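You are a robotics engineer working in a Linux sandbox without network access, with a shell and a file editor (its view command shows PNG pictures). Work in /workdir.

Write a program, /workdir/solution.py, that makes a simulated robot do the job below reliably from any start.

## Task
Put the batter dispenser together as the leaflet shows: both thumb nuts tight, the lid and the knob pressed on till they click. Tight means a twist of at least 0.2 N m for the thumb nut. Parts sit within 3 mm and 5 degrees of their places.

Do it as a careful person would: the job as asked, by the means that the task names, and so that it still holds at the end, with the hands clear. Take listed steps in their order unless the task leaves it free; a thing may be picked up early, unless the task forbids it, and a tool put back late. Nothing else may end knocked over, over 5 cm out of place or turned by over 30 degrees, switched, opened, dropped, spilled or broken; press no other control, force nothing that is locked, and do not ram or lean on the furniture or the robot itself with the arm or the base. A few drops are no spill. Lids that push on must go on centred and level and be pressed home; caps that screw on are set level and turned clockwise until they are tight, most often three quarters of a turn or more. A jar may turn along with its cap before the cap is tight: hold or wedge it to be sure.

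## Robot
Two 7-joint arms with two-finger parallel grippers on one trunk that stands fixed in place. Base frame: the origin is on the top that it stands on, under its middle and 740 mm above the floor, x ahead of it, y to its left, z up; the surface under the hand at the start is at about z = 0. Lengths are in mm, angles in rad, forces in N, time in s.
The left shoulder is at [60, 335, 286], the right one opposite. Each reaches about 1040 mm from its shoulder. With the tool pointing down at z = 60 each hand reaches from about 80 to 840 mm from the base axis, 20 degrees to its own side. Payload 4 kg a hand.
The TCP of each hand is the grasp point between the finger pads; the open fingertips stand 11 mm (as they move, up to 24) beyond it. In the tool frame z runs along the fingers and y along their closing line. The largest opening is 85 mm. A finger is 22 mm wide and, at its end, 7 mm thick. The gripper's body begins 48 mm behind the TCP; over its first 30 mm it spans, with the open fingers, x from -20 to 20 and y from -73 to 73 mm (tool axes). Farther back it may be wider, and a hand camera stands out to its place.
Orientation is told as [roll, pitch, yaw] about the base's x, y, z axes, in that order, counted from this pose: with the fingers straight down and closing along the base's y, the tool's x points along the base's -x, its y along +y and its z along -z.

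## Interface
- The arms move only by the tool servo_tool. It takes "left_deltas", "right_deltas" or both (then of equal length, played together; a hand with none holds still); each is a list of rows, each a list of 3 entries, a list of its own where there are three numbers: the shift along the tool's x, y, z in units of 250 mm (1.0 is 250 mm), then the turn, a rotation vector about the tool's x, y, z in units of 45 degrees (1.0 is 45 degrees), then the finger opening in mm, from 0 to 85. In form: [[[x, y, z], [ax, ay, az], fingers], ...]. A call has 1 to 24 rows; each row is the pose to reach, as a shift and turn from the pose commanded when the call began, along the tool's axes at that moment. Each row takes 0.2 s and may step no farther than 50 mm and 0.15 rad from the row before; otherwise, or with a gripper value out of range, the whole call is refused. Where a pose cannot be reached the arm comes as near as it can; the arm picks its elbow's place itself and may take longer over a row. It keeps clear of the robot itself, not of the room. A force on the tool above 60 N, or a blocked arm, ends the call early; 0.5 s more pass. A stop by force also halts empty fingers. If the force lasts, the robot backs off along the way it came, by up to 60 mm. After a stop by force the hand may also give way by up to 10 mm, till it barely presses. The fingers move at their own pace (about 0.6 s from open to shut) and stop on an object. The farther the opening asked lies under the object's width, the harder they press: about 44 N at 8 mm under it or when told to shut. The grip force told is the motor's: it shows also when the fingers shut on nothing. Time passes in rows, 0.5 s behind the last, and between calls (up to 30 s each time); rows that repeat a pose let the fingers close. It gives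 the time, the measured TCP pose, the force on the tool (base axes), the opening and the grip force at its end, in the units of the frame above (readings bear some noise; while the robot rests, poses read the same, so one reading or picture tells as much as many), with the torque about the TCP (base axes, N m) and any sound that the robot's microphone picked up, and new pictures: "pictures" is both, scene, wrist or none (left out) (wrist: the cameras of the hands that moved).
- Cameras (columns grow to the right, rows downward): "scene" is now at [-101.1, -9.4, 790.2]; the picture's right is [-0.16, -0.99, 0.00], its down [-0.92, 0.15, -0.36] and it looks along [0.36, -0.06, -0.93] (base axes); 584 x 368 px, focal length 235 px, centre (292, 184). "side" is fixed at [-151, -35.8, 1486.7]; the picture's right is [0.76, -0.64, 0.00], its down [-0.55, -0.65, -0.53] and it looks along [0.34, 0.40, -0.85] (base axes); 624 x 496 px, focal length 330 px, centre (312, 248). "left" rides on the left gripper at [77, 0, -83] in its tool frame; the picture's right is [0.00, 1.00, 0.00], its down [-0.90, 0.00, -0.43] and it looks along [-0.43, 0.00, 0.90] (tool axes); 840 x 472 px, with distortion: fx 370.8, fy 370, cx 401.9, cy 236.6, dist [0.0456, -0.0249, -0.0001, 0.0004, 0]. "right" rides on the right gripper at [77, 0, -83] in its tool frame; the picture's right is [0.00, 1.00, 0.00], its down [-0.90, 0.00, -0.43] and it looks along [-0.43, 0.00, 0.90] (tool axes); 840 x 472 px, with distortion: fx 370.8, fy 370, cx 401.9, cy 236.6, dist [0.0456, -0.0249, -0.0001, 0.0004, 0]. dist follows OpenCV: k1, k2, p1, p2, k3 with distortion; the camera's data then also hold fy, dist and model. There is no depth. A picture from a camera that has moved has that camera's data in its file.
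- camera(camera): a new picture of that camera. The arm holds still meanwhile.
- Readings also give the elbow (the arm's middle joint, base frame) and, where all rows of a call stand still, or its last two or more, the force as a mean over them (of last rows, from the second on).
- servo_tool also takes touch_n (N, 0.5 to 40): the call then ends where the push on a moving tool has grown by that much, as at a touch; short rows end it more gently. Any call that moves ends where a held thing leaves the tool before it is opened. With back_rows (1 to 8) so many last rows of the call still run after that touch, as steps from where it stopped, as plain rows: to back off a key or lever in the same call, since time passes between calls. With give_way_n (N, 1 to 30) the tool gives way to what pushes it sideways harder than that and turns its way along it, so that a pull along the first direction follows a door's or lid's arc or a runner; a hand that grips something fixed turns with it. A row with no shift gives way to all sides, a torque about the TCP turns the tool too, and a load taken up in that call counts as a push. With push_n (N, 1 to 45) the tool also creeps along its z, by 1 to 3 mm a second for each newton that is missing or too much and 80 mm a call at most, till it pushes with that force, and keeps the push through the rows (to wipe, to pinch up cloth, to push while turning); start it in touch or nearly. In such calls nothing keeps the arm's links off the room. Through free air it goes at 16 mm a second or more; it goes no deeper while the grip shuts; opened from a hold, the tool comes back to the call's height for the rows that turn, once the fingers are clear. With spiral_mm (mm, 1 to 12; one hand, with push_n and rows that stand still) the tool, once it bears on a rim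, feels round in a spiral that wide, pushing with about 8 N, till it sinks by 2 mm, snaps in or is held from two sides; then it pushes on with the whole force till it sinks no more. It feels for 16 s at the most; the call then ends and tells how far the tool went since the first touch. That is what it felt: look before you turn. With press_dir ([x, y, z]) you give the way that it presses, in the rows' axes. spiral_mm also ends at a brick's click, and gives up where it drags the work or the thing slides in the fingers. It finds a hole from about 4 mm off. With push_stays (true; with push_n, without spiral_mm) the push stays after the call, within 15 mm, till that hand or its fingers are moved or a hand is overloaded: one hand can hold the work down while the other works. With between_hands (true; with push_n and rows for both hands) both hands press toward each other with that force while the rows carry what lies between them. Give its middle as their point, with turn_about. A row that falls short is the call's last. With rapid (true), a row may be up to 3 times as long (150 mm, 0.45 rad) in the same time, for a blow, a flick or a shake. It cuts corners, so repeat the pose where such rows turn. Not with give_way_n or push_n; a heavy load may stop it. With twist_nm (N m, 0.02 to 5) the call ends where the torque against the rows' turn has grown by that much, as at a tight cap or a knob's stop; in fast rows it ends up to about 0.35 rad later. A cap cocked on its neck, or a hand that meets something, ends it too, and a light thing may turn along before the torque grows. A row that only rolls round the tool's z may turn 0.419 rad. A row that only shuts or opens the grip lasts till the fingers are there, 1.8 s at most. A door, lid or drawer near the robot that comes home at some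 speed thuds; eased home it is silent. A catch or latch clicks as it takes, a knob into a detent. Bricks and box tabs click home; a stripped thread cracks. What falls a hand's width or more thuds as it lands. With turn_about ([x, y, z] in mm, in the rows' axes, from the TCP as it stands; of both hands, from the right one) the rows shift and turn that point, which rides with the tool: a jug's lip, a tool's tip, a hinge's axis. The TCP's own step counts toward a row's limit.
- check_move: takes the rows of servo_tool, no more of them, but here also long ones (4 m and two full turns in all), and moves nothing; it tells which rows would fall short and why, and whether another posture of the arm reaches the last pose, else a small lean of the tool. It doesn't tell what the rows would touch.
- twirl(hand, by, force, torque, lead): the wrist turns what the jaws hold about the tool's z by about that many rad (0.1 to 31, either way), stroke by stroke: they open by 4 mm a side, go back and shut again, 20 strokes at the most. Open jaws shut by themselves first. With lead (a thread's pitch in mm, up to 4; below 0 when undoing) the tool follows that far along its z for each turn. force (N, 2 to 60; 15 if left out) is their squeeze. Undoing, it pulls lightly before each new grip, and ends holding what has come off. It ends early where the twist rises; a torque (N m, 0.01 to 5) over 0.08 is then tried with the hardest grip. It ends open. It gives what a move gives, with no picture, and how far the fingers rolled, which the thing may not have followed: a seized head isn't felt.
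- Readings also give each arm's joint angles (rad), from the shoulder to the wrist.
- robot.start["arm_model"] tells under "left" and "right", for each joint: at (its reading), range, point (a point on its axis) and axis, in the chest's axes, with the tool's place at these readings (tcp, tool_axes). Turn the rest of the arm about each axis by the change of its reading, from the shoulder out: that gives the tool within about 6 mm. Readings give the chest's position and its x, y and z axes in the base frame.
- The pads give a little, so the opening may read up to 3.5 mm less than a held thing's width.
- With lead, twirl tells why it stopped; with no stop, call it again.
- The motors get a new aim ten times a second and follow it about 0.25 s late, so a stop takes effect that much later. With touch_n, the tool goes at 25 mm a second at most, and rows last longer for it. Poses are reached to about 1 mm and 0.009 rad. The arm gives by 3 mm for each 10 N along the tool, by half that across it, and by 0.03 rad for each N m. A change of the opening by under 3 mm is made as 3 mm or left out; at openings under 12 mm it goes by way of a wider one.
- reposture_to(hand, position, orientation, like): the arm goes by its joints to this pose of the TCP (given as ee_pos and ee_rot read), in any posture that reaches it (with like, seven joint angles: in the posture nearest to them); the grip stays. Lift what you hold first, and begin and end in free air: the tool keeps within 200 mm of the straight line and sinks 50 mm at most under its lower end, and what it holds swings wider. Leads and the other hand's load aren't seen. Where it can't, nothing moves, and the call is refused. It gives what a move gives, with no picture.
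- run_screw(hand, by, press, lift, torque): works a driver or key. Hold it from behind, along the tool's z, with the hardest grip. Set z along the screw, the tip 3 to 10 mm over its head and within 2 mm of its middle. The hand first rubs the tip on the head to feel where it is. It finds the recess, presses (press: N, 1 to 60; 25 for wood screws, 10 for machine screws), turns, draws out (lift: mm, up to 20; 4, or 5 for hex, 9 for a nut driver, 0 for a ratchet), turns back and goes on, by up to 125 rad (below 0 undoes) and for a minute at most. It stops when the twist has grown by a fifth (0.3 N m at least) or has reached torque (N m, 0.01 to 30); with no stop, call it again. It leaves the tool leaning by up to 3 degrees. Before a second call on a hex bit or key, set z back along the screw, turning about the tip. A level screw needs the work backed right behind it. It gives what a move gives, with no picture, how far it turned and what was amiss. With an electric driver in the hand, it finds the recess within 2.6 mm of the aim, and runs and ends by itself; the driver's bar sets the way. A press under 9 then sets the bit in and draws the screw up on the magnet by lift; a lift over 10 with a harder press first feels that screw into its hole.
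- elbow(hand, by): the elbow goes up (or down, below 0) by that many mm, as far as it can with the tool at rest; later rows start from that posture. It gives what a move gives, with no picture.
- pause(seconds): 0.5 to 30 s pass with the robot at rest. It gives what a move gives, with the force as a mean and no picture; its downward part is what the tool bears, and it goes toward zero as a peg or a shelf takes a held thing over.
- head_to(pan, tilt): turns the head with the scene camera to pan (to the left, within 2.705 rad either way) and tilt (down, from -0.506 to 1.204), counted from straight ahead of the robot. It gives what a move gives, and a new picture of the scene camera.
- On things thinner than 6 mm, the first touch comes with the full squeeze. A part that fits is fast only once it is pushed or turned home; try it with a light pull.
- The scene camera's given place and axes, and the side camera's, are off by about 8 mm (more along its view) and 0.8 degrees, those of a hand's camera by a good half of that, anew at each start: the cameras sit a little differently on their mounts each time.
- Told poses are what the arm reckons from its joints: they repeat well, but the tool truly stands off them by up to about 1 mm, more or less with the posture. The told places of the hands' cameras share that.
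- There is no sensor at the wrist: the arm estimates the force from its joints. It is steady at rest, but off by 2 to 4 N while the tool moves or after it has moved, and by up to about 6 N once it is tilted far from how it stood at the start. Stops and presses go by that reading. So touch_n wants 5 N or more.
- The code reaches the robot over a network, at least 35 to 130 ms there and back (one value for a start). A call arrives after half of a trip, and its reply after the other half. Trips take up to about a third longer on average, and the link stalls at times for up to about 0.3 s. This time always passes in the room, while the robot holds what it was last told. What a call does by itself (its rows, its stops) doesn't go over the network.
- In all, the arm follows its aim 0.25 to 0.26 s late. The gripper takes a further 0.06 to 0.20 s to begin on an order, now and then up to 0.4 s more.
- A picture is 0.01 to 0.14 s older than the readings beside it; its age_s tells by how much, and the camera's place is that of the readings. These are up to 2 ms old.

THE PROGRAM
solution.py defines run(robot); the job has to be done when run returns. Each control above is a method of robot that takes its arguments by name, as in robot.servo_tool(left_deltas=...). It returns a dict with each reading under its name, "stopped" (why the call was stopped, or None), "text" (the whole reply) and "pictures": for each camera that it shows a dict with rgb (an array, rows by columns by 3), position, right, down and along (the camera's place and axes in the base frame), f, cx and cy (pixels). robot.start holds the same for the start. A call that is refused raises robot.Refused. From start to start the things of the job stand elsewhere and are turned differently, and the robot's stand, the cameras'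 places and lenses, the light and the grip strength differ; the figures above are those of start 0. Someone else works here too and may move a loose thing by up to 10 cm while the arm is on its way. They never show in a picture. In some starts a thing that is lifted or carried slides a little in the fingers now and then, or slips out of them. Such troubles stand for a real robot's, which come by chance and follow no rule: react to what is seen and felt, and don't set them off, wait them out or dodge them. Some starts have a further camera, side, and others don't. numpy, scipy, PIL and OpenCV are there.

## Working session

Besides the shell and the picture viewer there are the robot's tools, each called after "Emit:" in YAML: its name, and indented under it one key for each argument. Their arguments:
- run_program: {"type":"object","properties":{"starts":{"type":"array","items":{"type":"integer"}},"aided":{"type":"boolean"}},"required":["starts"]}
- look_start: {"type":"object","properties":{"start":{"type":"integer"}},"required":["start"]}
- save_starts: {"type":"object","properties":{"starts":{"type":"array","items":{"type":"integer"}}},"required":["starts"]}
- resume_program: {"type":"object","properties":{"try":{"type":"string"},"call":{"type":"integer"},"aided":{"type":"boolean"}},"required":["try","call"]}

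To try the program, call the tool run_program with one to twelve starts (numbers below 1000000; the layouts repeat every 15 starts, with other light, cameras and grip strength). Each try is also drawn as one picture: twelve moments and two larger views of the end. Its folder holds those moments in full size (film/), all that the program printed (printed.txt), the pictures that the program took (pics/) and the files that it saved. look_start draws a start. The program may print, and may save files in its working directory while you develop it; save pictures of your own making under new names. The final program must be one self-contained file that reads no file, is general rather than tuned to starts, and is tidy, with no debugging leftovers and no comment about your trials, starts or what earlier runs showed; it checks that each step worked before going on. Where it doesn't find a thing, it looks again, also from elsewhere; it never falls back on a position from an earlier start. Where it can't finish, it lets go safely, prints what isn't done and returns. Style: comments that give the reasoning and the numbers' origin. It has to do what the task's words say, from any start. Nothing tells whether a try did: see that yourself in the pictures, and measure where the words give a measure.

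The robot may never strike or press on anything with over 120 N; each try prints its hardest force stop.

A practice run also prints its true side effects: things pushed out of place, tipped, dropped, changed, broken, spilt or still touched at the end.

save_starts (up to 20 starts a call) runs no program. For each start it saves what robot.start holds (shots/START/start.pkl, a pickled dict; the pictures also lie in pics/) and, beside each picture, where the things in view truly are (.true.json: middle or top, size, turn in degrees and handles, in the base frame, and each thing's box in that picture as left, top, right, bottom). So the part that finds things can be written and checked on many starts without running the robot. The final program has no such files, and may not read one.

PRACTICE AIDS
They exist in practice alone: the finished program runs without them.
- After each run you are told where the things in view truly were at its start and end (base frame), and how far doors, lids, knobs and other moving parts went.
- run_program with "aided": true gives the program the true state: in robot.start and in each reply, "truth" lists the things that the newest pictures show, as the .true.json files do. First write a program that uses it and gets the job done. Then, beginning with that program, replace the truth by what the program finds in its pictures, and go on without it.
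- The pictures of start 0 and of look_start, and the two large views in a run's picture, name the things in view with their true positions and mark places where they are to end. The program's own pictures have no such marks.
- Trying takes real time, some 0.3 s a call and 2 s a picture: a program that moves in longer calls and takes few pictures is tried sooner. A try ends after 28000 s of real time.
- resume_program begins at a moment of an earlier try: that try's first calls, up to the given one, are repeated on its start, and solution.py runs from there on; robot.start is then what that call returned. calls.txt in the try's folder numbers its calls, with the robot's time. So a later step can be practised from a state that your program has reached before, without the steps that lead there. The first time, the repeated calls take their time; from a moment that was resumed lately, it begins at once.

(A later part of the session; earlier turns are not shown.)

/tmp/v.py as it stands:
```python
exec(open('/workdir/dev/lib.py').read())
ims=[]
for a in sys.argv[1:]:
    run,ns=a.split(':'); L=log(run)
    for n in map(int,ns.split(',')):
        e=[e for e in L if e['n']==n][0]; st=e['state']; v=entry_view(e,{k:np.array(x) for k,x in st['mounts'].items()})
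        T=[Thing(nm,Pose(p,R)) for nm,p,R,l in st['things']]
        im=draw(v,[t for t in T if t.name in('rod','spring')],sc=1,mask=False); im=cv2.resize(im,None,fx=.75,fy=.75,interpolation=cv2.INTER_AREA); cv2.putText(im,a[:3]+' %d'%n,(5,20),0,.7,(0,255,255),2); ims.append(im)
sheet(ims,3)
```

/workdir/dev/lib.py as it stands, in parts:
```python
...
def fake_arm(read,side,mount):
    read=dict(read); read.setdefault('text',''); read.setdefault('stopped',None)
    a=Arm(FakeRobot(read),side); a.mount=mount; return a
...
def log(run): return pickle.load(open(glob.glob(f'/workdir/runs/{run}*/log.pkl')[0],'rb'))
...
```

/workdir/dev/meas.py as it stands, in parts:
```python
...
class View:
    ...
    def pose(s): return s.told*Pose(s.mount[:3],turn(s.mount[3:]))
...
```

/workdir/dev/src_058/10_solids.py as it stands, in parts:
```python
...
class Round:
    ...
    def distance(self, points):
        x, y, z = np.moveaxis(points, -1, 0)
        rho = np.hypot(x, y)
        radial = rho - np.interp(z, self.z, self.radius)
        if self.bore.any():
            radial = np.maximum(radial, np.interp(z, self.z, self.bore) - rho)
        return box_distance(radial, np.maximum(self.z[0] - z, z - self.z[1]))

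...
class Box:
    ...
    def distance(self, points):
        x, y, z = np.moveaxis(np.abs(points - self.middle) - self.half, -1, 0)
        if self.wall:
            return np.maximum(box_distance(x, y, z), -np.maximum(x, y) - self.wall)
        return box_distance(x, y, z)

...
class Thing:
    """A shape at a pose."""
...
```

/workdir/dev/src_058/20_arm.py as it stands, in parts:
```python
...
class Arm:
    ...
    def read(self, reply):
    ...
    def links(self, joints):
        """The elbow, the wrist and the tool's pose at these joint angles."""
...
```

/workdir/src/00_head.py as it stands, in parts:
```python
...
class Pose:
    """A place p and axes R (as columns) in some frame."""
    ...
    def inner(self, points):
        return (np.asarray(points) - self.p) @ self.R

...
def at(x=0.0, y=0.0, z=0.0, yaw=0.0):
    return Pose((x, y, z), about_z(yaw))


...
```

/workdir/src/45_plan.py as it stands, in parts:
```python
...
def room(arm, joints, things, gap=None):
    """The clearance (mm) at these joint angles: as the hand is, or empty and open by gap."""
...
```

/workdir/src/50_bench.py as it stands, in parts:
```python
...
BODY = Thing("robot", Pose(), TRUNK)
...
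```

```bash
cd /workdir && python /tmp/v.py 069:458,459,464,556,557,779 2>&1 | tail -3; cat dev/lib.py
```

```text
    e=[e for e in L if e['n']==n][0]; st=e['state']; v=entry_view(e,{k:np.array(x) for k,x in st['mounts'].items()})
      ~~~~~~~~~~~~~~~~~~~~~~~~~~~^^^
IndexError: list index out of range
import pickle,glob,sys,time,types
def load(*names):
    return ''.join(open(f).read() for f in sorted(glob.glob('/workdir/src/*.py')) if not names or f.split('/')[-1][:2] in names)
exec(load())
np.set_printoptions(suppress=True,precision=2,linewidth=200)
NAMES={'dispenser stand':'stand','drip tray':'tray','drip grid':'grid','bridge plate':'bridge','nozzle':'nozzle','seal ring':'ring','hopper':'hopper','strainer':'strainer','valve rod':'rod','spring':'spring','thumb nut':'nut','hopper lid':'lid','lift knob':'knob','leaflet':'leaflet','drying block':'block','wooden rest':'rest'}
class FakeRobot:
    Refused=Exception
    def __init__(s,start): s.start=start
def fake_arm(read,side,mount):
    read=dict(read); read.setdefault('text',''); read.setdefault('stopped',None)
    a=Arm(FakeRobot(read),side); a.mount=mount; return a
def entry_view(e,mounts):
    p=dict(e['pic'])
    if 'png' in p: p['rgb']=cv2.imdecode(p['png'],1)
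    v=View(p,fake_arm(e['read'],e['cam'],mounts[e['cam']]) if e['cam'] in('left','right') else None); v.entry=e; v.rgb=p['rgb']; return v
def newmounts(): return {'left':np.zeros(6),'right':np.zeros(6)}
def log(run): return pickle.load(open(glob.glob(f'/workdir/runs/{run}*/log.pkl')[0],'rb'))
def true_things(truth):
    out=[]
    for t in truth or []:
        if t['name'] in NAMES and t['tilt']<3:
            out.append(Thing(NAMES[t['name']],at(t['centre'][0],t['centre'][1],t['foot_top_z'][0],np.radians(t['yaw']))))
    return out
def shot_views(n):
    import json
    s=pickle.load(open(f'/workdir/shots/{n}/start.pkl','rb')); out=[]
    for cam in('left','right','scene'):
        d=json.load(open(f'/workdir/shots/{n}/pics/000_{cam}.true.json')); d=d if isinstance(d,list) else d['things']
        out.append(entry_view(dict(pic=s['pictures'][cam],cam=cam,read=s,truth=d),newmounts()))
    return out
def draw(v,things,sc=2,c=None,half=None,mask=True,hidden=()):
    im=np.clip((v.tone**2-8)[...,::-1]*1.25,0,255).astype(np.uint8)
    if mask:
        cs,_=cv2.findContours((v.free>0.5).astype(np.uint8),cv2.RETR_LIST,cv2.CHAIN_APPROX_NONE); cv2.drawContours(im,cs,-1,(255,0,255),1)
    im=cv2.resize(im,None,fx=sc,fy=sc,interpolation=cv2.INTER_CUBIC)
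    for t in things:
        P,T=t.shape.edges(t.pose.inner(v.camera.p),max(1.5,np.linalg.norm(t.middle-v.camera.p)/80)); P=t.pose.outer(P); P=P[v.shows(P,list(things)+list(hidden))]
        for u in v.project(P): cv2.circle(im,tuple(np.round((u+.5)*sc-.5).astype(int)),1,(0,255,255),-1)
    if c is not None:
        u=v.project(np.array(c,float))*sc; im=cv2.getRectSubPix(im,(2*half,2*half),(float(u[0]),float(u[1])))
    return im
def sheet(ims,cols,f='/workdir/pics/m.png'):
    h=max(i.shape[0] for i in ims); w=max(i.shape[1] for i in ims)
    ims=[cv2.copyMakeBorder(i,0,h-i.shape[0],0,w-i.shape[1],0) for i in ims]
    while len(ims)%cols: ims.append(ims[0]*0)
    cv2.imwrite(f,np.vstack([np.hstack(ims[r:r+cols]) for r in range(0,len(ims),cols)]))
def refine(views,poses,make,x0,others=lambda v:[],reaches=(3,3,2,2,2,2),prior=0.3):
    x=np.array(x0,float)
    for w in reaches:
        A=np.eye(len(x))*prior; b=prior*(np.array(x0)-x)
        for v,po in zip(views,poses):
            t=Thing('x',po,make(x)); e=Edges(v,t,others(v))
            if e.share<0.2: continue
            eye=po.inner(v.camera.p); sp=max(4*e.pixel,t.shape.radius/40); P=t.shape.edges(eye,sp)[0]
            idx=np.array([np.abs(P-q).sum(1).argmin() for q in e.points]); miss,wt=e.peaks(w); J=[]
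            for k in range(len(x)):
                for eps in(1e-4,-1e-4):
                    y=x.copy(); y[k]+=eps; Q=make(y).edges(eye,sp)[0]
                    if len(Q)==len(P): break
                J.append((((Q-P)[idx]@po.R.T)*e.by_thing[:,:3]).sum(1)/eps if len(Q)==len(P) else 0*miss)
            J=np.array(J).T; A+=J.T*wt@J; b+=J.T@(wt*miss)
        x+=np.linalg.solve(A,b)
    return x
```

View /workdir/pics/m.png

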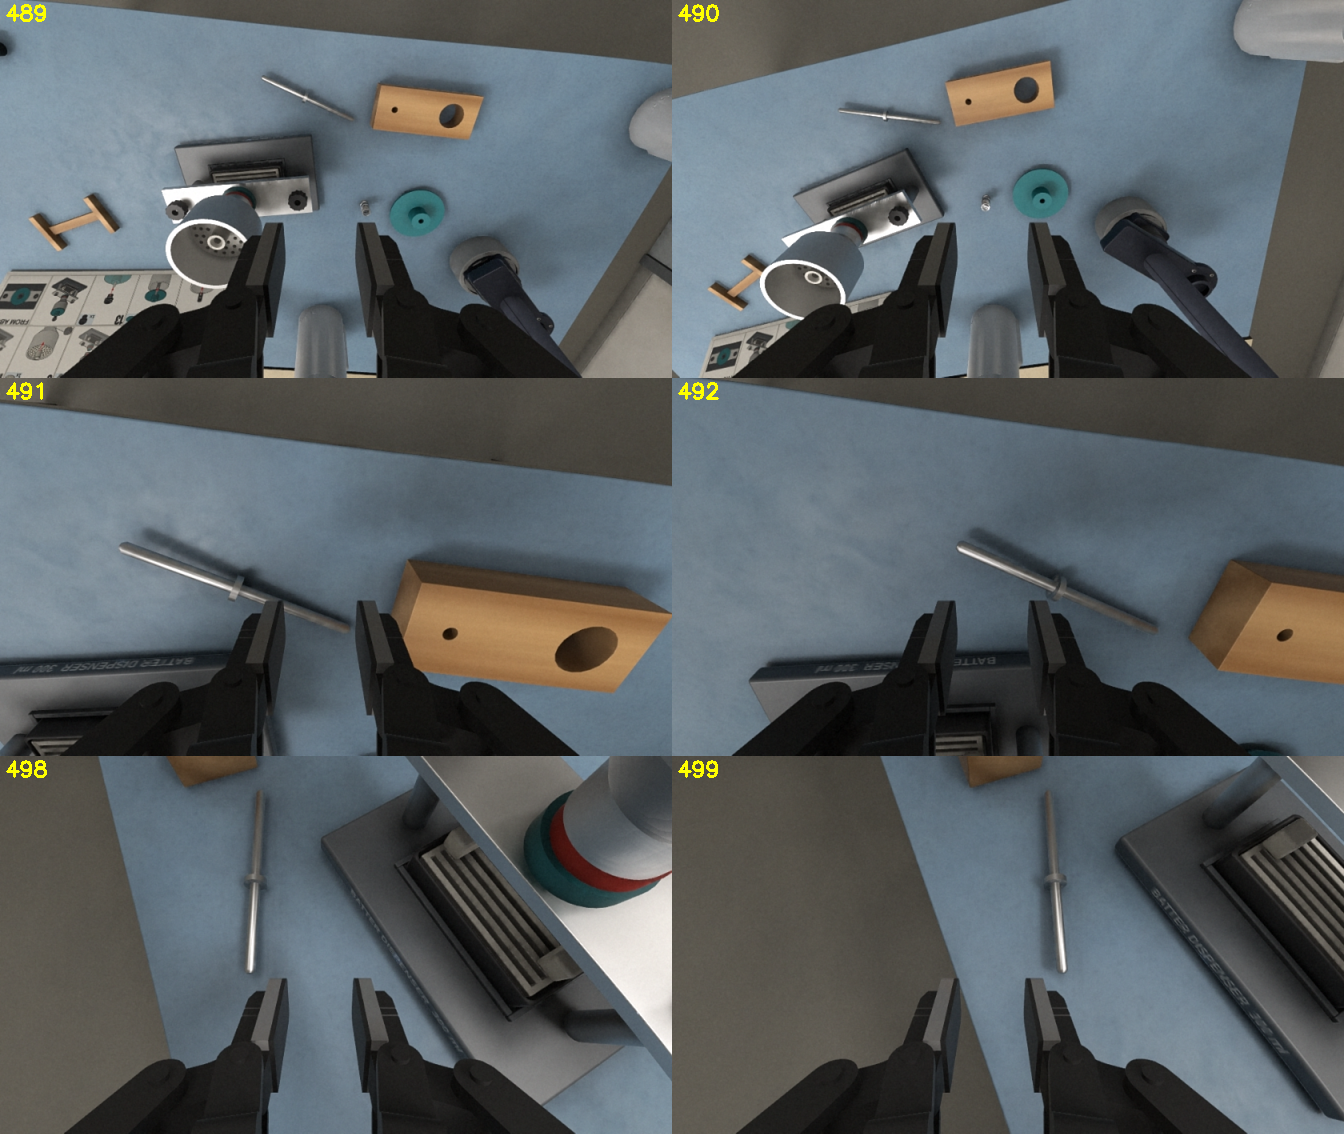

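```bash
cd /workdir && python - <<'E'
exec(open('/workdir/dev/lib.py').read())
L=log('069'); print([(e['n'],e['cam'][0]) for e in L if 450<e['n']<475 or 535<e['n']<562 or e['n']>772])
E
python /tmp/v.py 069:458,459,464,550,551,780 2>&1 | tail -3
```

```text
[(458, 'l'), (459, 'l'), (464, 'l'), (471, 'l'), (472, 'l'), (474, 'l'), (544, 'r'), (545, 'r'), (546, 'r'), (550, 'r'), (551, 'r'), (779, 'l'), (780, 'l')]
```

View /workdir/pics/m.png

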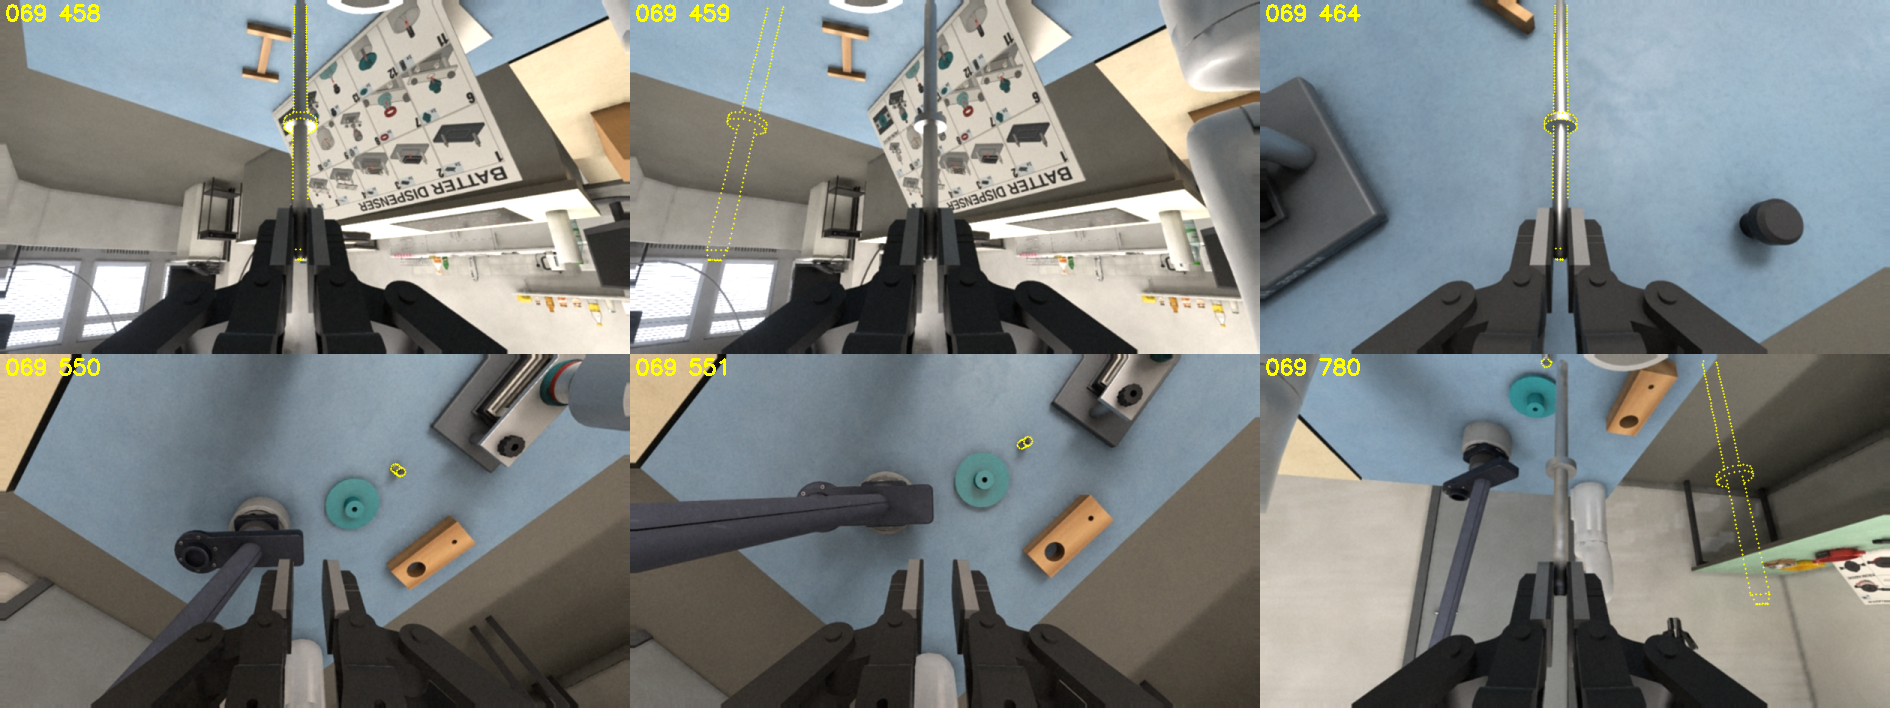

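```bash
cd /workdir && cat src/20_arm.py | sed -n 1,167p; grep -n "def grid_of" -A4 src/00_head.py; grep -n "leaflet" -B1 -A4 src/15_shapes.py | head -50
```

```text
# ---------------------------------------------------------------- one arm

class Trouble(Exception):
    """A step went otherwise than planned; the job looks afresh and tries it again."""


class Stuck(Exception):
    """The job can't go on."""


class Blocked(Trouble):
    """A swing through what seemed free air has been stopped."""


class Slipped(Trouble):
    """The part is no longer between the fingers."""


FINGERS_DOWN = np.diag([-1.0, 1.0, -1.0])

# Link lengths and the shoulder's place, from robot.start["arm_model"] at zero angles.
UPPER_ARM, FOREARM, HAND = 420.8, 314.3, 309.5
SHOULDER = np.array([60.0, 330.0, 285.8])
# Its joint ranges, less about 0.15 rad so that straight moves have room left. The elbow and the
# wrist stay bent: where they are straight, the force can't be told from the joints.
JOINT_LOW = np.array([-2.9, -2.05, -2.9, 0.3, -2.9, 0.3, -2.85])
JOINT_HIGH = np.array([2.9, 2.05, 2.9, 2.4, 2.9, 1.9, 2.85])


def tool_axes(yaw, lean=0.0):
    """Fingers down with the camera facing along yaw; lean swings them to the camera's side."""
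    return about_z(yaw) @ about_y(lean) @ FINGERS_DOWN


class Arm:
    """One arm: its last readings, its kinematics and its moves."""

    def __init__(self, robot, side):
        self.robot, self.side = robot, side
        self.mirror = 1 if side == "left" else -1
        self.shoulder = SHOULDER * (1, self.mirror, 1)
        self.mount = np.zeros(6)  # how far the camera sits off its told place: shift and turn
        self.load = self.carry = None  # the thing that it holds, and its pose in the tool's frame
        self.clicked = False  # whether a click has been heard since this was last cleared
        self.read(robot.start)
        self.asked = min(85.0, self.gap)

    def read(self, reply):
        told = lambda name: np.array(reply[f"{self.side}_{name}"], float)
        axes = Rotation.from_euler("xyz", told("ee_rot")).as_matrix() @ FINGERS_DOWN
        self.tool = Pose(told("ee_pos"), axes)
        self.joints, self.force = told("joint angles"), told("contact_force")
        self.gap, self.squeeze = float(told("finger_gap")), float(told("grip_force"))
        self.text, self.stopped = reply["text"], reply["stopped"]
        self.clicked |= any(f"heard: {sound}" in self.text for sound in ("snap", "click"))
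        if self.load:
            self.load.pose = self.tool * self.carry
            if "left the tool" in self.text or self.gap < 1 or self.squeeze < 0.6:
                raise Slipped("it left the fingers")
        return reply

    def hold(self, thing):
        """Note that the thing, as it stands now, rides with the tool."""
        self.load, self.carry = thing, self.tool.inverse() * thing.pose

    def tool_for(self, pose):
        """The tool's pose that puts the load at this pose."""
        return pose * self.carry.inverse()

    def station(self, swing, radius, height, lean=0.0):
        """A tool pose round the shoulder, with swing counted toward the arm's own side."""
        way = swing * self.mirror
        return Pose(self.shoulder * (1, 1, 0) + level(way) * radius + UP * height,
                    tool_axes(way + np.pi, lean))

    def posture(self, tool):
        """Joint angles for this tool pose with the elbow straight up, or None if out of reach."""
        wrist = tool.p - HAND * tool.R[:, 2] - self.shoulder
        cosine = (wrist @ wrist - UPPER_ARM ** 2 - FOREARM ** 2) / (2 * UPPER_ARM * FOREARM)
        if abs(cosine) > 1:
            return None
        elbow, swing = np.arccos(cosine), heading(wrist)
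        lift = (np.arctan2(np.hypot(*wrist[:2]), wrist[2])
                - np.arctan2(FOREARM * np.sin(elbow), UPPER_ARM + FOREARM * cosine))
        rest = (about_z(swing) @ about_y(lift + elbow)).T @ tool.R @ about_z(np.pi)
        roll = heading(rest[:, 2])
        rest = about_z(-roll) @ rest
        bend, twist = np.arctan2(rest[0, 2], rest[2, 2]), np.arctan2(rest[1, 0], rest[1, 1])
        m = self.mirror
        joints = np.array([-m * swing, lift, 0, elbow, m * roll, bend, m * twist])
        return joints if ((joints > JOINT_LOW) & (joints < JOINT_HIGH)).all() else None

    def links(self, joints):
        """The elbow, the wrist and the tool's pose at these joint angles."""
        q, m = joints, self.mirror
        axes = about_z(-m * q[0]) @ about_y(q[1])
        elbow = self.shoulder + UPPER_ARM * axes[:, 2]
        axes = axes @ about_z(m * q[2]) @ about_y(q[3])
        wrist = elbow + FOREARM * axes[:, 2]
        axes = axes @ about_z(m * q[4]) @ about_y(q[5]) @ about_z(m * q[6] + np.pi)
        return elbow, wrist, Pose(wrist + HAND * axes[:, 2], axes)

    def swing_to(self, joints, splits=3):
        """Go by the joints, which keeps the elbow up and the wrist off its stops."""
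        tool = self.links(joints)[2]
        angles = Rotation.from_matrix(tool.R @ FINGERS_DOWN).as_euler("xyz")
        try:
            self.read(self.robot.reposture_to(
                hand=self.side, position=tool.p.tolist(), orientation=angles.tolist(),
                like=joints.tolist()))
        except self.robot.Refused as refusal:
            # The tool may not stray far from the straight line, nor sink; halves stray less.
            if not splits:
                raise Trouble(f"the {self.side} arm finds no way: {refusal}")
            for stop in ((self.joints + joints) / 2, joints):
                self.swing_to(stop, splits - 1)
        if np.linalg.norm(self.tool.p - tool.p) > 10:
            raise Blocked(f"the {self.side} arm was stopped on its way")

    def follow(self, stops):
        """Swing from stop to stop; widely in pieces, as each has to keep near its straight line."""
        for start, end in zip([self.joints] + stops, stops):
            for joints in np.linspace(start, end, int(abs(end[0] - start[0]) / 1.2) + 2)[1:]:
                if np.abs(joints - self.joints).max() > 0.03:
                    self.swing_to(joints)

    def play(self, poses, **options):
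        """Run through the poses. Rows count from the measured pose, so errors don't add up."""
        back = self.tool.inverse()
        steps = [back * pose for pose in poses]
        rows = [[(step.p / 250).tolist(), (rotvec_of(step.R) / (np.pi / 4)).tolist(), self.asked]
                for step in steps]
        return self.read(self.robot.servo_tool(**{f"{self.side}_deltas": rows}, **options))

    def line_to(self, tool, step=30.0, rest=0, **options):
        """Go straight, step mm a row, and rest for so many rows. Returns the last reply."""
        while True:
            poses = straight(self.tool, tool, step) + [tool] * rest
            reply = self.play(poses[:24], **options)
            if "out of reach" in self.text:
                raise Trouble(f"the {self.side} arm fell short")
            if self.stopped or len(poses) <= 24:
                return reply

    def settle_at(self, tool, within=0.25, **options):
        """Go to the pose and take out the millimetre by which a move misses."""
        for _ in range(4):
            spin = rotvec_of(tool.R @ self.tool.R.T)
            if max(np.linalg.norm(self.tool.p - tool.p), 50 * np.linalg.norm(spin)) < within:
                return
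            if self.line_to(tool, **options)["stopped"]:
                raise Trouble(f"the {self.side} arm met something")

    def jaws(self, gap):
        if gap != self.asked:
            self.asked = float(gap)
            self.play([self.tool])

    def view_from(self, tool):
        """Go straight to the pose and take a picture. It is up to 0.14 s older than the readings,
        so the arm rests first."""
        reply = self.line_to(tool, rest=1, pictures="wrist")
        if self.stopped:
            raise Trouble(f"the {self.side} arm met something")
        return View(reply["pictures"][self.side], self)
30-    "rest": Shape(Box(120, 14, 0, 14), *[Box(14, 72, 0, 14, place=at(x)) for x in (-50, 50)]),
31:    "leaflet": Shape(Box(420, 4, 0, 305, place=toward((0, -94, 0), (0, 58, 264))),
32-                     Box(420, 193, 0, 3)),
33-}
34:OBLONG = ("stand", "tray", "grid", "bridge", "block", "rest", "leaflet")  # the rest are round
35-
36-# The robot's own parts that stand on the table: the head's mast and both arms' columns.
37-TRUNK = Shape(
38-    Round(50, 0, 85), Box(175, 70, 85, 120, place=at(-15)),
```

```bash
cd /workdir && python - <<'E'
exec(open('/workdir/dev/lib.py').read())
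L=log('069')
for e in L:
    T=[t for t in e['truth'] or [] if t['name']=='leaflet']
    if T and (e['n'] in (403,458,459,471,472,474,544,545,546,550,551,779) ): print(e['n'],T[0]['centre'],T[0]['yaw'],T[0]['tilt'],T[0].get('size'))
e=[e for e in L if e['n']==551][0]
for n,p,R,l in e['state']['things']:
    if n=='leaflet':
        t=Thing(n,Pose(p,R)); print(t.pose.p,np.degrees(t.pose.yaw),t.middle,t.top)
        print('dist tcp',t.distance(np.array([[227.3,499.6,288.9]])), t.pose.inner(np.array([227.3,499.6,288.9])))
print([(e['n'],e['cam'][0]) for e in L])
E
ls runs/069_start143; cat runs/069_start143/*.txt | grep -i "leaflet" | grep -v " find \|identify" | head
```

```text
474 [335.0, 591.0, 133.0] 50.0 0 [420.0, 193.0, 265.0]
544 [335.0, 591.0, 133.0] 50.0 0 [420.0, 193.0, 265.0]
545 [335.0, 591.0, 133.0] 50.0 0 [420.0, 193.0, 265.0]
546 [335.0, 591.0, 133.0] 50.0 0 [420.0, 193.0, 265.0]
550 [335.0, 591.0, 133.0] 50.0 0 [420.0, 193.0, 265.0]
551 [335.0, 591.0, 133.0] 50.0 0 [420.0, 193.0, 265.0]
[337.94 603.24   0.  ] -128.43350345338627 [337.94 603.24 132.16] 265.3177782365121
dist tcp [79.96] [149.96 -22.24 288.9 ]
[(402, 'l'), (403, 'l'), (404, 'l'), (415, 'l'), (416, 'l'), (419, 'l'), (420, 'l'), (425, 'l'), (426, 'l'), (427, 'l'), (439, 'l'), (440, 'l'), (441, 'l'), (442, 'l'), (447, 'l'), (448, 'l'), (449, 'l'), (458, 'l'), (459, 'l'), (464, 'l'), (471, 'l'), (472, 'l'), (474, 'l'), (476, 'l'), (484, 'r'), (492, 'l'), (493, 'l'), (494, 'l'), (495, 'l'), (496, 'l'), (497, 'l'), (500, 'l'), (502, 'l'), (503, 'l'), (504, 'l'), (505, 'l'), (509, 'l'), (510, 'l'), (511, 'l'), (512, 'l'), (513, 'l'), (514, 'l'), (518, 'l'), (519, 'l'), (522, 'l'), (524, 'l'), (525, 'l'), (528, 'l'), (532, 'l'), (533, 'l'), (534, 'l'), (544, 'r'), (545, 'r'), (546, 'r'), (550, 'r'),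 (551, 'r'), (562, 'l'), (564, 'l'), (572, 'r'), (580, 'l'), (581, 'l'), (582, 'l'), (583, 'l'), (584, 'l'), (585, 'l'), (588, 'l'), (590, 'l'), (591, 'l'), (592, 'l'), (593, 'l'), (597, 'l'), (598, 'l'), (602, 'l'), (603, 'l'), (612, 'r'), (613, 'r'), (616, 'r'), (617, 'r'), (618, 'r'), (622, 'r'), (623, 'r'), (630, 'l'), (631, 'l'), (634, 'l'), (636, 'l'), (637, 'l'), (639, 'l'), (642, 'l'), (643, 'l'), (644, 'l'), (649, 'l'), (650, 'l'), (651, 'l'), (652, 'l'), (653, 'l'), (654, 'l'), (656, 'l'), (658, 'l'), (659, 'l'), (668, 'r'), (677, 'l'), (678, 'l'), (679, 'l'), (683, 'l'), (684, 'l'), (685, 'l'), (689, 'l'), (690, 'l'), (691, 'l'), (699, 'l'), (706, 'l'), (707, 'l'), (711, 'l'), (712, 'l'), (716, 'l'), (717, 'l'), (718, 'l'), (727, 'l'), (732, 'l'), (733, 'l'), (737, 'l'), (738, 'l'), (742, 'l'), (743, 'l'), (744, 'l'), (755, 'l'), (756, 'l'), (759, 'l'), (760, 'l'), (764, 'l'), (765, 'l'), (769, 'l'), (779, 'l'), (780, 'l')]
calls.txt
ck_400.pkl
ck_414.pkl
ck_436.pkl
ck_472.pkl
ck_560.pkl
ck_681.pkl
ck_687.pkl
ck_754.pkl
diag.txt
film
film.png
log.pkl
pics
printed.txt
solution.py
trace.txt
```

```bash
cd /workdir && python - <<'E'
exec(open('/workdir/dev/lib.py').read())
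L=log('069'); last=None
for e in L:
    T=[t for t in e['truth'] or [] if t['name']=='leaflet']
    if T and (T[0]['centre'],T[0]['yaw'])!=last: last=(T[0]['centre'],T[0]['yaw']); print(e['n'],last,T[0]['tilt'])
e=[e for e in L if e['n']==551][0]
T=[Thing(n,Pose(p,R)) for n,p,R,l in e['state']['things']]; lf=[t for t in T if t.name=='leaflet'][0]
a=fake_arm(e['read'],'left',np.zeros(6)); a.gap=16
q0=np.array([-1.255,0.182,0.058,1.421,-0.009,1.543,0.014]); q1=np.array([-0.756,-0.197,-0.01,2.096,0.044,1.169,1.457])
tl=Thing('leaflet',at(335,591,0,np.radians(-130)))
for s in np.arange(0,1.8,.1):
    q=q0+s*(q1-q0); el,wr,t=a.links(q); print('%.1f'%s,np.round(t.p),np.round(lf.pose.inner(t.p)),'room %.0f true %.0f body %.0f'%(room(a,q,[lf]),room(a,q,[tl]),room(a,q,[BODY])),np.round(q,2))
E
grep -n "\[55[0-9]\]\|\[56[0-4]\]" runs/069_start143/diag.txt | grep -v "slide rod" | cut -c1-250 | tail -8
```

```text
464 ([335.0, 591.0, 133.0], 50.0) 0
562 ([338.0, 562.0, 133.0], 50.0) 0
613 ([337.0, 563.0, 133.0], 50.0) 0
616 ([336.0, 563.0, 133.0], 50.0) 0
0.0 [163. 705. 380.] [  29. -200.  380.] room 40 true 40 body 40 [-1.25  0.18  0.06  1.42 -0.01  1.54  0.01]
0.1 [178. 686. 373.] [  35. -177.  373.] room 40 true 40 body 40 [-1.21  0.14  0.05  1.49 -0.    1.51  0.16]
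0.2 [191. 666. 366.] [  42. -154.  366.] room 40 true 40 body 40 [-1.16  0.11  0.04  1.56  0.    1.47  0.3 ]
0.3 [202. 646. 358.] [  51. -133.  358.] room 40 true 40 body 40 [-1.11  0.07  0.04  1.62  0.01  1.43  0.45]
0.4 [211. 625. 350.] [  61. -113.  350.] room 40 true 40 body 40 [-1.06  0.03  0.03  1.69  0.01  1.39  0.59]
0.5 [219. 604. 341.] [ 73. -94. 341.] room 40 true 40 body 40 [-1.01 -0.01  0.02  1.76  0.02  1.36  0.74]
0.6 [224. 583. 332.] [ 87. -77. 332.] room 40 true 40 body 40 [-0.96 -0.05  0.02  1.83  0.02  1.32  0.88]
0.7 [227. 562. 322.] [101. -61. 322.] room 40 true 40 body 40 [-0.91 -0.08  0.01  1.89  0.03  1.28  1.02]
0.8 [229. 541. 311.] [117. -47. 311.] room 40 true 40 body 40 [-0.86 -0.12  0.    1.96  0.03  1.24  1.17]
0.9 [229. 521. 300.] [133. -34. 300.] room 40 true 40 body 40 [-0.81 -0.16 -0.    2.03  0.04  1.21  1.31]
1.0 [226. 501. 289.] [150. -24. 289.] room 40 true 40 body 40 [-0.76 -0.2  -0.01  2.1   0.04  1.17  1.46]
1.1 [222. 482. 277.] [167. -15. 277.] room 40 true 40 body 40 [-0.71 -0.23 -0.02  2.16  0.05  1.13  1.6 ]
1.2 [217. 464. 264.] [185.  -8. 264.] room 30 true 31 body 40 [-0.66 -0.27 -0.02  2.23  0.05  1.09  1.75]
1.3 [209. 447. 252.] [202.  -4. 252.] room 18 true 19 body 35 [-0.61 -0.31 -0.03  2.3   0.06  1.06  1.89]
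1.4 [201. 431. 238.] [220.  -1. 238.] room 10 true 8 body 20 [-0.56 -0.35 -0.04  2.37  0.07  1.02  2.03]
1.5 [191. 417. 225.] [237.   0. 225.] room 13 true 8 body 5 [-0.51 -0.39 -0.04  2.43  0.07  0.98  2.18]
1.6 [179. 404. 211.] [254.  -1. 211.] room 19 true 12 body -4 [-0.46 -0.42 -0.05  2.5   0.08  0.94  2.32]
1.7 [167. 393. 196.] [271.  -3. 196.] room 31 true 19 body -14 [-0.41 -0.46 -0.06  2.57  0.08  0.91  2.47]
6108:   [551] find block 0.72 [301. -65.  15.] t0 | 0.72 [301. -65.  15.] t0 | 
6109:   [558] NOTE stopped (left hand): the force on the tool passed its limit at 65 N (the readings are from after the stop) | z 288.9 F [-0.3, 1.3, 5.6] M [-0.05, 0.08, 0.04] gap 16.6
6110:   [558] hunt raised Blocked: the left arm was stopped on its way
```

```bash
cd /workdir && grep "\[551\]" runs/069_start143/diag.txt | grep -v "slide rod" | cut -c1-200; sed -n 552,560p runs/069_start143/calls.txt; grep -n "^56[0-4]" runs/069_start143/trace.txt | cut -c1-200; ls runs/069_start143/film
```

```text
   [551] find block 0.72 [301. -65.  15.] t0 | 0.72 [301. -65.  15.] t0 | 
552 1732.5 s reposture_to
553 1735.6 s reposture_to
554 1738.8 s reposture_to
555 1742.5 s reposture_to
556 1743.3 s reposture_to
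557 1744.2 s reposture_to
558 1749.1 s reposture_to
559 1751.1 s servo_tool
560 1752.1 s servo_tool
160:560 servo_tool l recover 1752.1 [226.4, 499.8, 297.1] [-0.067, -0.026, 2.416] [-0.759, -0.197, 0.0, 2.066, 0.035, 1.21, 1.475] [1.3, 1.9, 0.6] 30.2
161:561 reposture_to l hunt 1757.3 [455.3, 546.0, 369.9] [-0.002, 0.002, -2.643] [-0.504, 0.328, -0.005, 1.257, 0.003, 1.555, 0.002] [0.2, 0.9, 1.7] 30.2
162:562 servo_tool l hunt 1758.3 [454.2, 545.4, 370.4] [0.005, -0.002, -2.642] [-0.51, 0.328, -0.005, 1.257, -0.003, 1.559, 0.007] [1.0, -0.2, 1.9] 30.2
163:563 reposture_to l hunt 1760.9 [597.3, 276.4, 379.1] [0.0, 0.298, 3.042] [0.096, 0.326, 0.0, 1.276, -0.002, 1.243, 0.003] [0.5, 0.3, 0.0] 30.2
164:564 servo_tool l hunt 1761.9 [597.3, 276.3, 379.2] [0.002, 0.298, 3.044] [0.096, 0.326, 0.0, 1.276, -0.002, 1.241, 0.003] [0.5, 0.4, -0.1] 30.2
00_1155s.png
01_1222s.png
02_1364s.png
03_1449s.png
04_1533s.png
05_1733s.png
06_1829s.png
07_2030s.png
08_2141s.png
09_2266s.png
10_2537s.png
11_2582s.png
```

```bash
cd /workdir && cat dev/replan.py | head -30; cat src/40_find.py
```

```text
exec(open('/workdir/dev/dry.py').read().split("for n in map")[0])
def job_at(run,n):
    L=[e for e in log(run) if e['n']<=n]; e=L[-1]; st=e['state']
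    r=K2(0); r.start=dict(r.start); b=Dry(r); b.note=[]; b.things=[]
    for nm,p,R,l in st['things']: b.things.append(Thing(nm,Pose(p,R))); b.things[-1].loose=l
    b.built=[b.things[i] for i in st['built']]; b.table=np.array(st['table']); b.busy=b.arms[0]; b.tuned=b.arms
    return b,e
def top_view(things,c,half=260,tools=()):
    im=np.full((800,800,3),255,np.uint8); k=400/half
    f=lambda P:np.int32(np.c_[400-(P[:,1]-c[1])*k,400-(P[:,0]-c[0])*k])
    for t in sorted(things,key=lambda t:t.top):
        for s in t.shape.solids: cv2.polylines(im,[cv2.convexHull(f((t.pose*s.place).outer(s.corners())))],True,(0,0,0) if not t.loose else (200,0,0))
        cv2.putText(im,'%s %d'%(t.name,t.top),tuple(f(t.middle[None])[0].tolist()),0,.5,(0,0,255))
    for tool,gap in tools:
        for s in finger_shape(gap).solids+HAND_BODY.solids: cv2.polylines(im,[cv2.convexHull(f((tool*s.place).outer(s.corners())))],True,(0,160,0))
    return im


# ---------------------------------------------------------------- finding things on the table

COLOURS = {
    "stand": "grey", "tray": "black", "grid": "white", "bridge": "grey", "nut": "black",
    "nozzle": "teal", "ring": "red", "hopper": "grey", "strainer": "white", "rod": "grey",
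    "spring": "grey", "lid": "teal", "knob": "black", "block": "wood", "leaflet": "grey"}
# True fits find a support of 0.5 to 0.9, and down to 0.37 in dim light. A bare spot gives under
# 0.2, so LIKELY does where a thing is expected; the best of many wrong spots gives more.
LIKELY, SURE, CERTAIN = 0.32, 0.42, 0.5
LOOKALIKES = ("nut", "knob", "spring")  # small and plain: fittings and print can pass for them


def is_round(name, pose):
    """Whether turning the thing about the vertical leaves it looking the same."""
    return name not in OBLONG and abs(pose.R[2, 2]) > 0.98


def rests_of(name):
    """The ways in which the part can lie on a level top: on any side of its outline, seen
    along x, over which its middle of mass stands. Flat parts are taken to stay upright."""
    if name not in ("nut", "nozzle", "hopper", "rod", "spring", "knob"):
        return [Pose()]
    shape, rests = SHAPES[name], []
    mass = shape.skin(3).mean(0)[1:]
    outline = cv2.convexHull(shape.corners[:, 1:].astype(np.float32))[:, 0].astype(float)
    for start, end in zip(outline, np.roll(outline, -1, 0)):
        length, way = np.linalg.norm(end - start), unit(end - start)
        if way[1] > -0.01 and length > 6 and -3 < (mass - start) @ way < length + 3:
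            pose = Pose(R=turn((-heading(way), 0, 0)))
            rests.append(pose.raised(-pose.outer(shape.corners)[:, 2].min()))
    # The spring's two ends are alike.
    return sorted(rests, key=lambda rest: rest.tilt)[:2 if name == "spring" else None]


def disc(centre, radius):
    """A round area, as a polygon."""
    return centre[:2] + circle_samples(radius, 0, radius / 3)[:, :2]


def inside(area, points):
    """How far each point lies inside the polygon."""
    outline = area.astype(np.float32)
    return np.array([cv2.pointPolygonTest(outline, (float(p[0]), float(p[1])), True)
                     for p in points])


class Chart:
    """A grid of square cells over an area, onto which pictures are thrown."""

    def __init__(self, area, border, cell):
        self.corner, self.cell = area.min(0) - border, cell
        self.size = tuple(((area.max(0) + border - self.corner) / cell).astype(int).tolist())

    def mask(self, area):
        outline = ((area - self.corner) / self.cell).astype(np.int32)
        return cv2.fillConvexPoly(np.zeros(self.size[::-1], np.float32), outline, 1)

    def colour(self, views, masks, colour, height):
        """The colour at this height, as the mean of the views that show each cell."""
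        total, count = np.zeros((2, *self.size[::-1]), np.float32)
        for view, mask in zip(views, masks):
            camera = view.camera
            plane = np.c_[(self.cell, 0, 0), (0, self.cell, 0),
                          np.r_[self.corner, height] - camera.p]
            seen, value = (cv2.warpPerspective(image, view.lens @ camera.R.T @ plane, self.size,
                                               flags=cv2.INTER_LINEAR | cv2.WARP_INVERSE_MAP)
                           for image in (mask, view.layer(colour)))
            total, count = total + seen * value, count + seen
        return total / np.maximum(count, 0.5)


def table_outline(view):
    """The table top as a polygon: the rectangle round the large patches of its colour."""
    chart = Chart(disc(np.array([300.0, 0]), 1100), 0, 10)
    top = (chart.colour([view], [view.unhidden], "table", 0) > 0.5).astype(np.uint8)
    _, labels, stats, _ = cv2.connectedComponentsWithStats(cv2.erode(top, None))
    sizes = stats[1:, cv2.CC_STAT_AREA]
    if not len(sizes):
        raise Trouble("the table isn't in view")
    cells = np.argwhere(np.isin(labels, 1 + np.flatnonzero(sizes > 0.05 * sizes.max())))
    rectangle = cv2.minAreaRect(cells[:, ::-1].astype(np.int32))
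    return chart.corner + chart.cell * cv2.boxPoints(rectangle)


def widened(table):
    """All that may be table: the head camera's error shifts the outline by up to 50 mm."""
    return table + 60 * sum(unit(table - np.roll(table, by, 0)) for by in (1, -1))


def open_ground(view, table, things):
    """The mask of what the view shows of the table, apart from the things already known."""
    mask = np.ones_like(view.unhidden)
    view.blank(mask, np.vstack([np.c_[widened(table), np.full(4, z)] for z in (0, 30)]))
    mask = view.unhidden * (1 - mask)
    # The picture itself tells where the table ends.
    top = cv2.erode((view.layer("table") * mask > 0.5).astype(np.uint8), None, iterations=2)
    if top.any():
        mask *= cv2.fillConvexPoly(np.zeros_like(mask), cv2.convexHull(cv2.findNonZero(top)), 1)
    for thing in things:
        view.blank_shape(mask, thing.shape, thing.pose)
    return cv2.erode(mask, None, iterations=2)


def candidates(thing, rest, views, masks, area, count, sectors=1):
    """Where in area the thing, lying as rest says, best covers its own colour: count places for
    each of so many sectors of its heading.

    Each comes with its merit: the colour's mean inside the outline less that just outside.
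    """
    name, shape = thing.name, thing.shape
    chart = Chart(area, shape.radius, max(2.0, shape.radius / 30))
    # From above, the outline is that of the widest section.
    rest = rest.shifted(-rest.outer(shape.middle) * (1, 1, 0))
    corners, lying = rest.outer(shape.corners), abs(rest.R[2, 2]) < 0.98
    wide = np.hypot(*corners[:, :2].T)
    height = rest.outer(shape.middle)[2] if lying else corners[wide > 0.97 * wide.max(), 2].max()
    colour = chart.colour(views, masks, COLOURS[name], height)
    half, spacing = int(wide.max() / chart.cell) + 7, int(max(15, wide.max() / 2) / chart.cell)

    def merits_at(yaw):
        body = np.zeros((2 * half + 1,) * 2, np.float32)
        for solid in shape.solids:
            outline = (at(yaw=yaw) * rest * solid.place).outer(solid.corners())[:, :2]
            outline = np.rint(outline / chart.cell + half).astype(np.int32)
            cv2.fillConvexPoly(body, cv2.convexHull(outline), 1)
        halo = cv2.dilate(body, None, iterations=5) - cv2.dilate(body, None)
        return cv2.filter2D(colour, -1, body / body.sum() - halo / halo.sum())

    # An outline doesn't tell a thing's two ends apart, unless they are alike.
    ends, found = (0, np.pi) if name in ("block", "leaflet") or lying else (0,), []
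    headings = np.linspace(0, np.pi, 30, endpoint=False).reshape(sectors, -1)
    for yaws in [[0.0]] if is_round(name, rest) else headings:
        merits = [merits_at(yaw) for yaw in yaws]
        best = np.max(merits, 0) * chart.mask(area)
        for _ in range(count):
            row, column = np.unravel_index(best.argmax(), best.shape)
            yaw = yaws[np.argmax([merit[row, column] for merit in merits])]
            x, y = chart.corner + chart.cell * np.array([column, row])
            if best.max() > 0.1:
                found += [(float(best.max()), at(x, y, 0, yaw + end) * rest) for end in ends]
            cv2.circle(best, (int(column), int(row)), spacing, 0, -1)
    return found


def judge(thing, views, others, reach):
    """Fit the thing in the views that show it best, each by itself; return the mean support,
    or less if no second view bears it out."""
    sightings = sorted(((Edges(view, thing, others), view) for view in views),
                       key=lambda pair: -pair[0].share ** 2 / pair[0].pixel)
    spin = 0 if is_round(thing.name, thing.pose) else 0.1
    twins, supports = [], []
    for edges, view in sightings[:3]:
        if edges.share > 0.3:
            twins.append(copy(thing))
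            supports.append(fit(twins[-1], [view], others, (reach, reach, 0, 0, 0, spin)))
    if not twins:
        return 0.0
    spin = np.mean([rotvec_of(twin.pose.R @ thing.pose.R.T) for twin in twins], 0)
    thing.nudge(np.r_[np.mean([twin.middle for twin in twins], 0) - thing.middle, spin])
    return float(np.mean(supports)) * (1 if len(twins) > 1 else 0.8)


def clearance(thing, others):
    """How far the thing stands off the others, up to 10 mm; below zero if it would stand in one."""
    points = thing.pose.outer(thing.shape.skin(6))
    return min([10.0] + [other.distance(points).min() for other in others
                         if np.linalg.norm(other.middle - thing.middle)
                         < other.shape.radius + thing.shape.radius + 10])


def is_alone(thing, others):
    """Whether the thing has nothing but the table to stand or lean on."""
    return clearance(thing, others) >= 10


def find(sought, rests, views, table, area, others, floor=None):
    """Where in area the sought thing may lie, as (how sure from 0 to 1, thing), the surest first.

    floor is the one of the others on which it is looked for, if not on the table.
    """
    beside = [thing for thing in others if thing is not floor]
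    masks, found = [open_ground(view, table, beside) for view in views], []
    for rest in rests:
        for merit, pose in candidates(sought, rest, views, masks, area, 8):
            thing = sought.placed(pose)
            support = judge(thing, views, others, max(8, thing.shape.radius / 9))
            # On or right beside another thing, that one's edges and shadow lend false support.
            support *= np.interp(clearance(thing, beside), (-6, -2, 8), (0, 0.8, 1))
            found.append((support * ramp(merit, 0, 0.3) / (2 if floor else 1), thing))
    return surest_first(found)


def identify(sought, rests, views, table, area, others, floor=None):
    """Like find, for close views of a small area: it tries every heading, and lets the part lean
    on its neighbours."""
    beside = [thing for thing in others if thing is not floor]
    masks, starts, found = [open_ground(view, table, beside) for view in views], [], []
    for rest in rests:
        for merit, pose in candidates(sought, rest, views, masks, area, 1, sectors=15):
            thing, coloured = sought.placed(pose), ramp(merit, 0, 0.3)
            starts.append((scan(thing, views, others) * coloured, thing, coloured))
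    for _, thing, coloured in surest_first(starts)[:20]:
        spin = 0 if is_round(thing.name, thing.pose) else 1
        fit(thing, views, others, (5, 5, 0.5, 0, 0, 0.15 * spin))
        tilt = 0.04 if is_alone(thing, beside) else 0.2
        fit_either(thing, views, others, (3, 3, 0.5, 0, 0, 0.06 * spin), (6, 6, 8, tilt, tilt, 0.1))
        sure = sort_out_ends(thing, views, others) if thing.name == "rod" else 1
        sure *= fit(thing, views, others, (1, 1, 1, *[0.02 * spin] * 3)) * coloured
        # It has to be in plain sight, and to rest on something without standing in it.
        sure *= ramp(np.mean([Edges(view, thing, others).share for view in views]), 0.3, 0.65)
        sure *= np.interp(min(thing.bottom, clearance(thing, others)), (-8, -3, 3, 8), (0, 1, 1, 0))
        found.append((sure * (1 - brass_on_top(thing, views)), thing))
    return surest_first(found)


def sort_out_ends(rod, views, others):
    """Slide the rod along itself, or turn it end for end, as its collar and its tips show.
    Returns how surely (0 to 1) it has a collar at all: any straight edge fits the rest of it."""
    collar = Round(8, 78, 81.3)
    marks = Shape(Round((1.5, 3.5), 0, 4), Round(3.5, 4, 14), collar,
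                  Round(3.5, 134, 140), Round((3.5, 2.2), 140, 144))

    def slide(thing):
        return fit(thing, views, others, (0, 0, 2, 0, 0, 0), thing.pose)

    rod.pose = max((Thing("rod", rod.pose * Pose(UP * shift, about_y(flip)) * at(z=-72), marks)
                    for flip in (0, np.pi) for shift in range(54, 91, 3)), key=slide).pose
    return ramp(slide(Thing("rod", rod.pose, Shape(collar))), 0.1, LIKELY)


def brass_on_top(thing, views):
    """The share of a nut's top that shows brass, which belongs on its underside."""
    if thing.name != "nut":
        return 0.0
    top = thing.pose.outer(circle_samples(6, 18, 3)[:, :3])
    return np.mean([view.sample(view.layer("wood"), view.project(top)) * view.shows(top, [thing])
                    for view in views])


def surest_first(found):
    return sorted(found, key=lambda entry: -entry[0])


def if_sure(found, least=SURE):
    """The surest of the finds, if it is sure enough."""
    return next((thing for sure, thing in surest_first(found)
                 if sure * TRUST.get(thing.name, 1) >= least), None)
```

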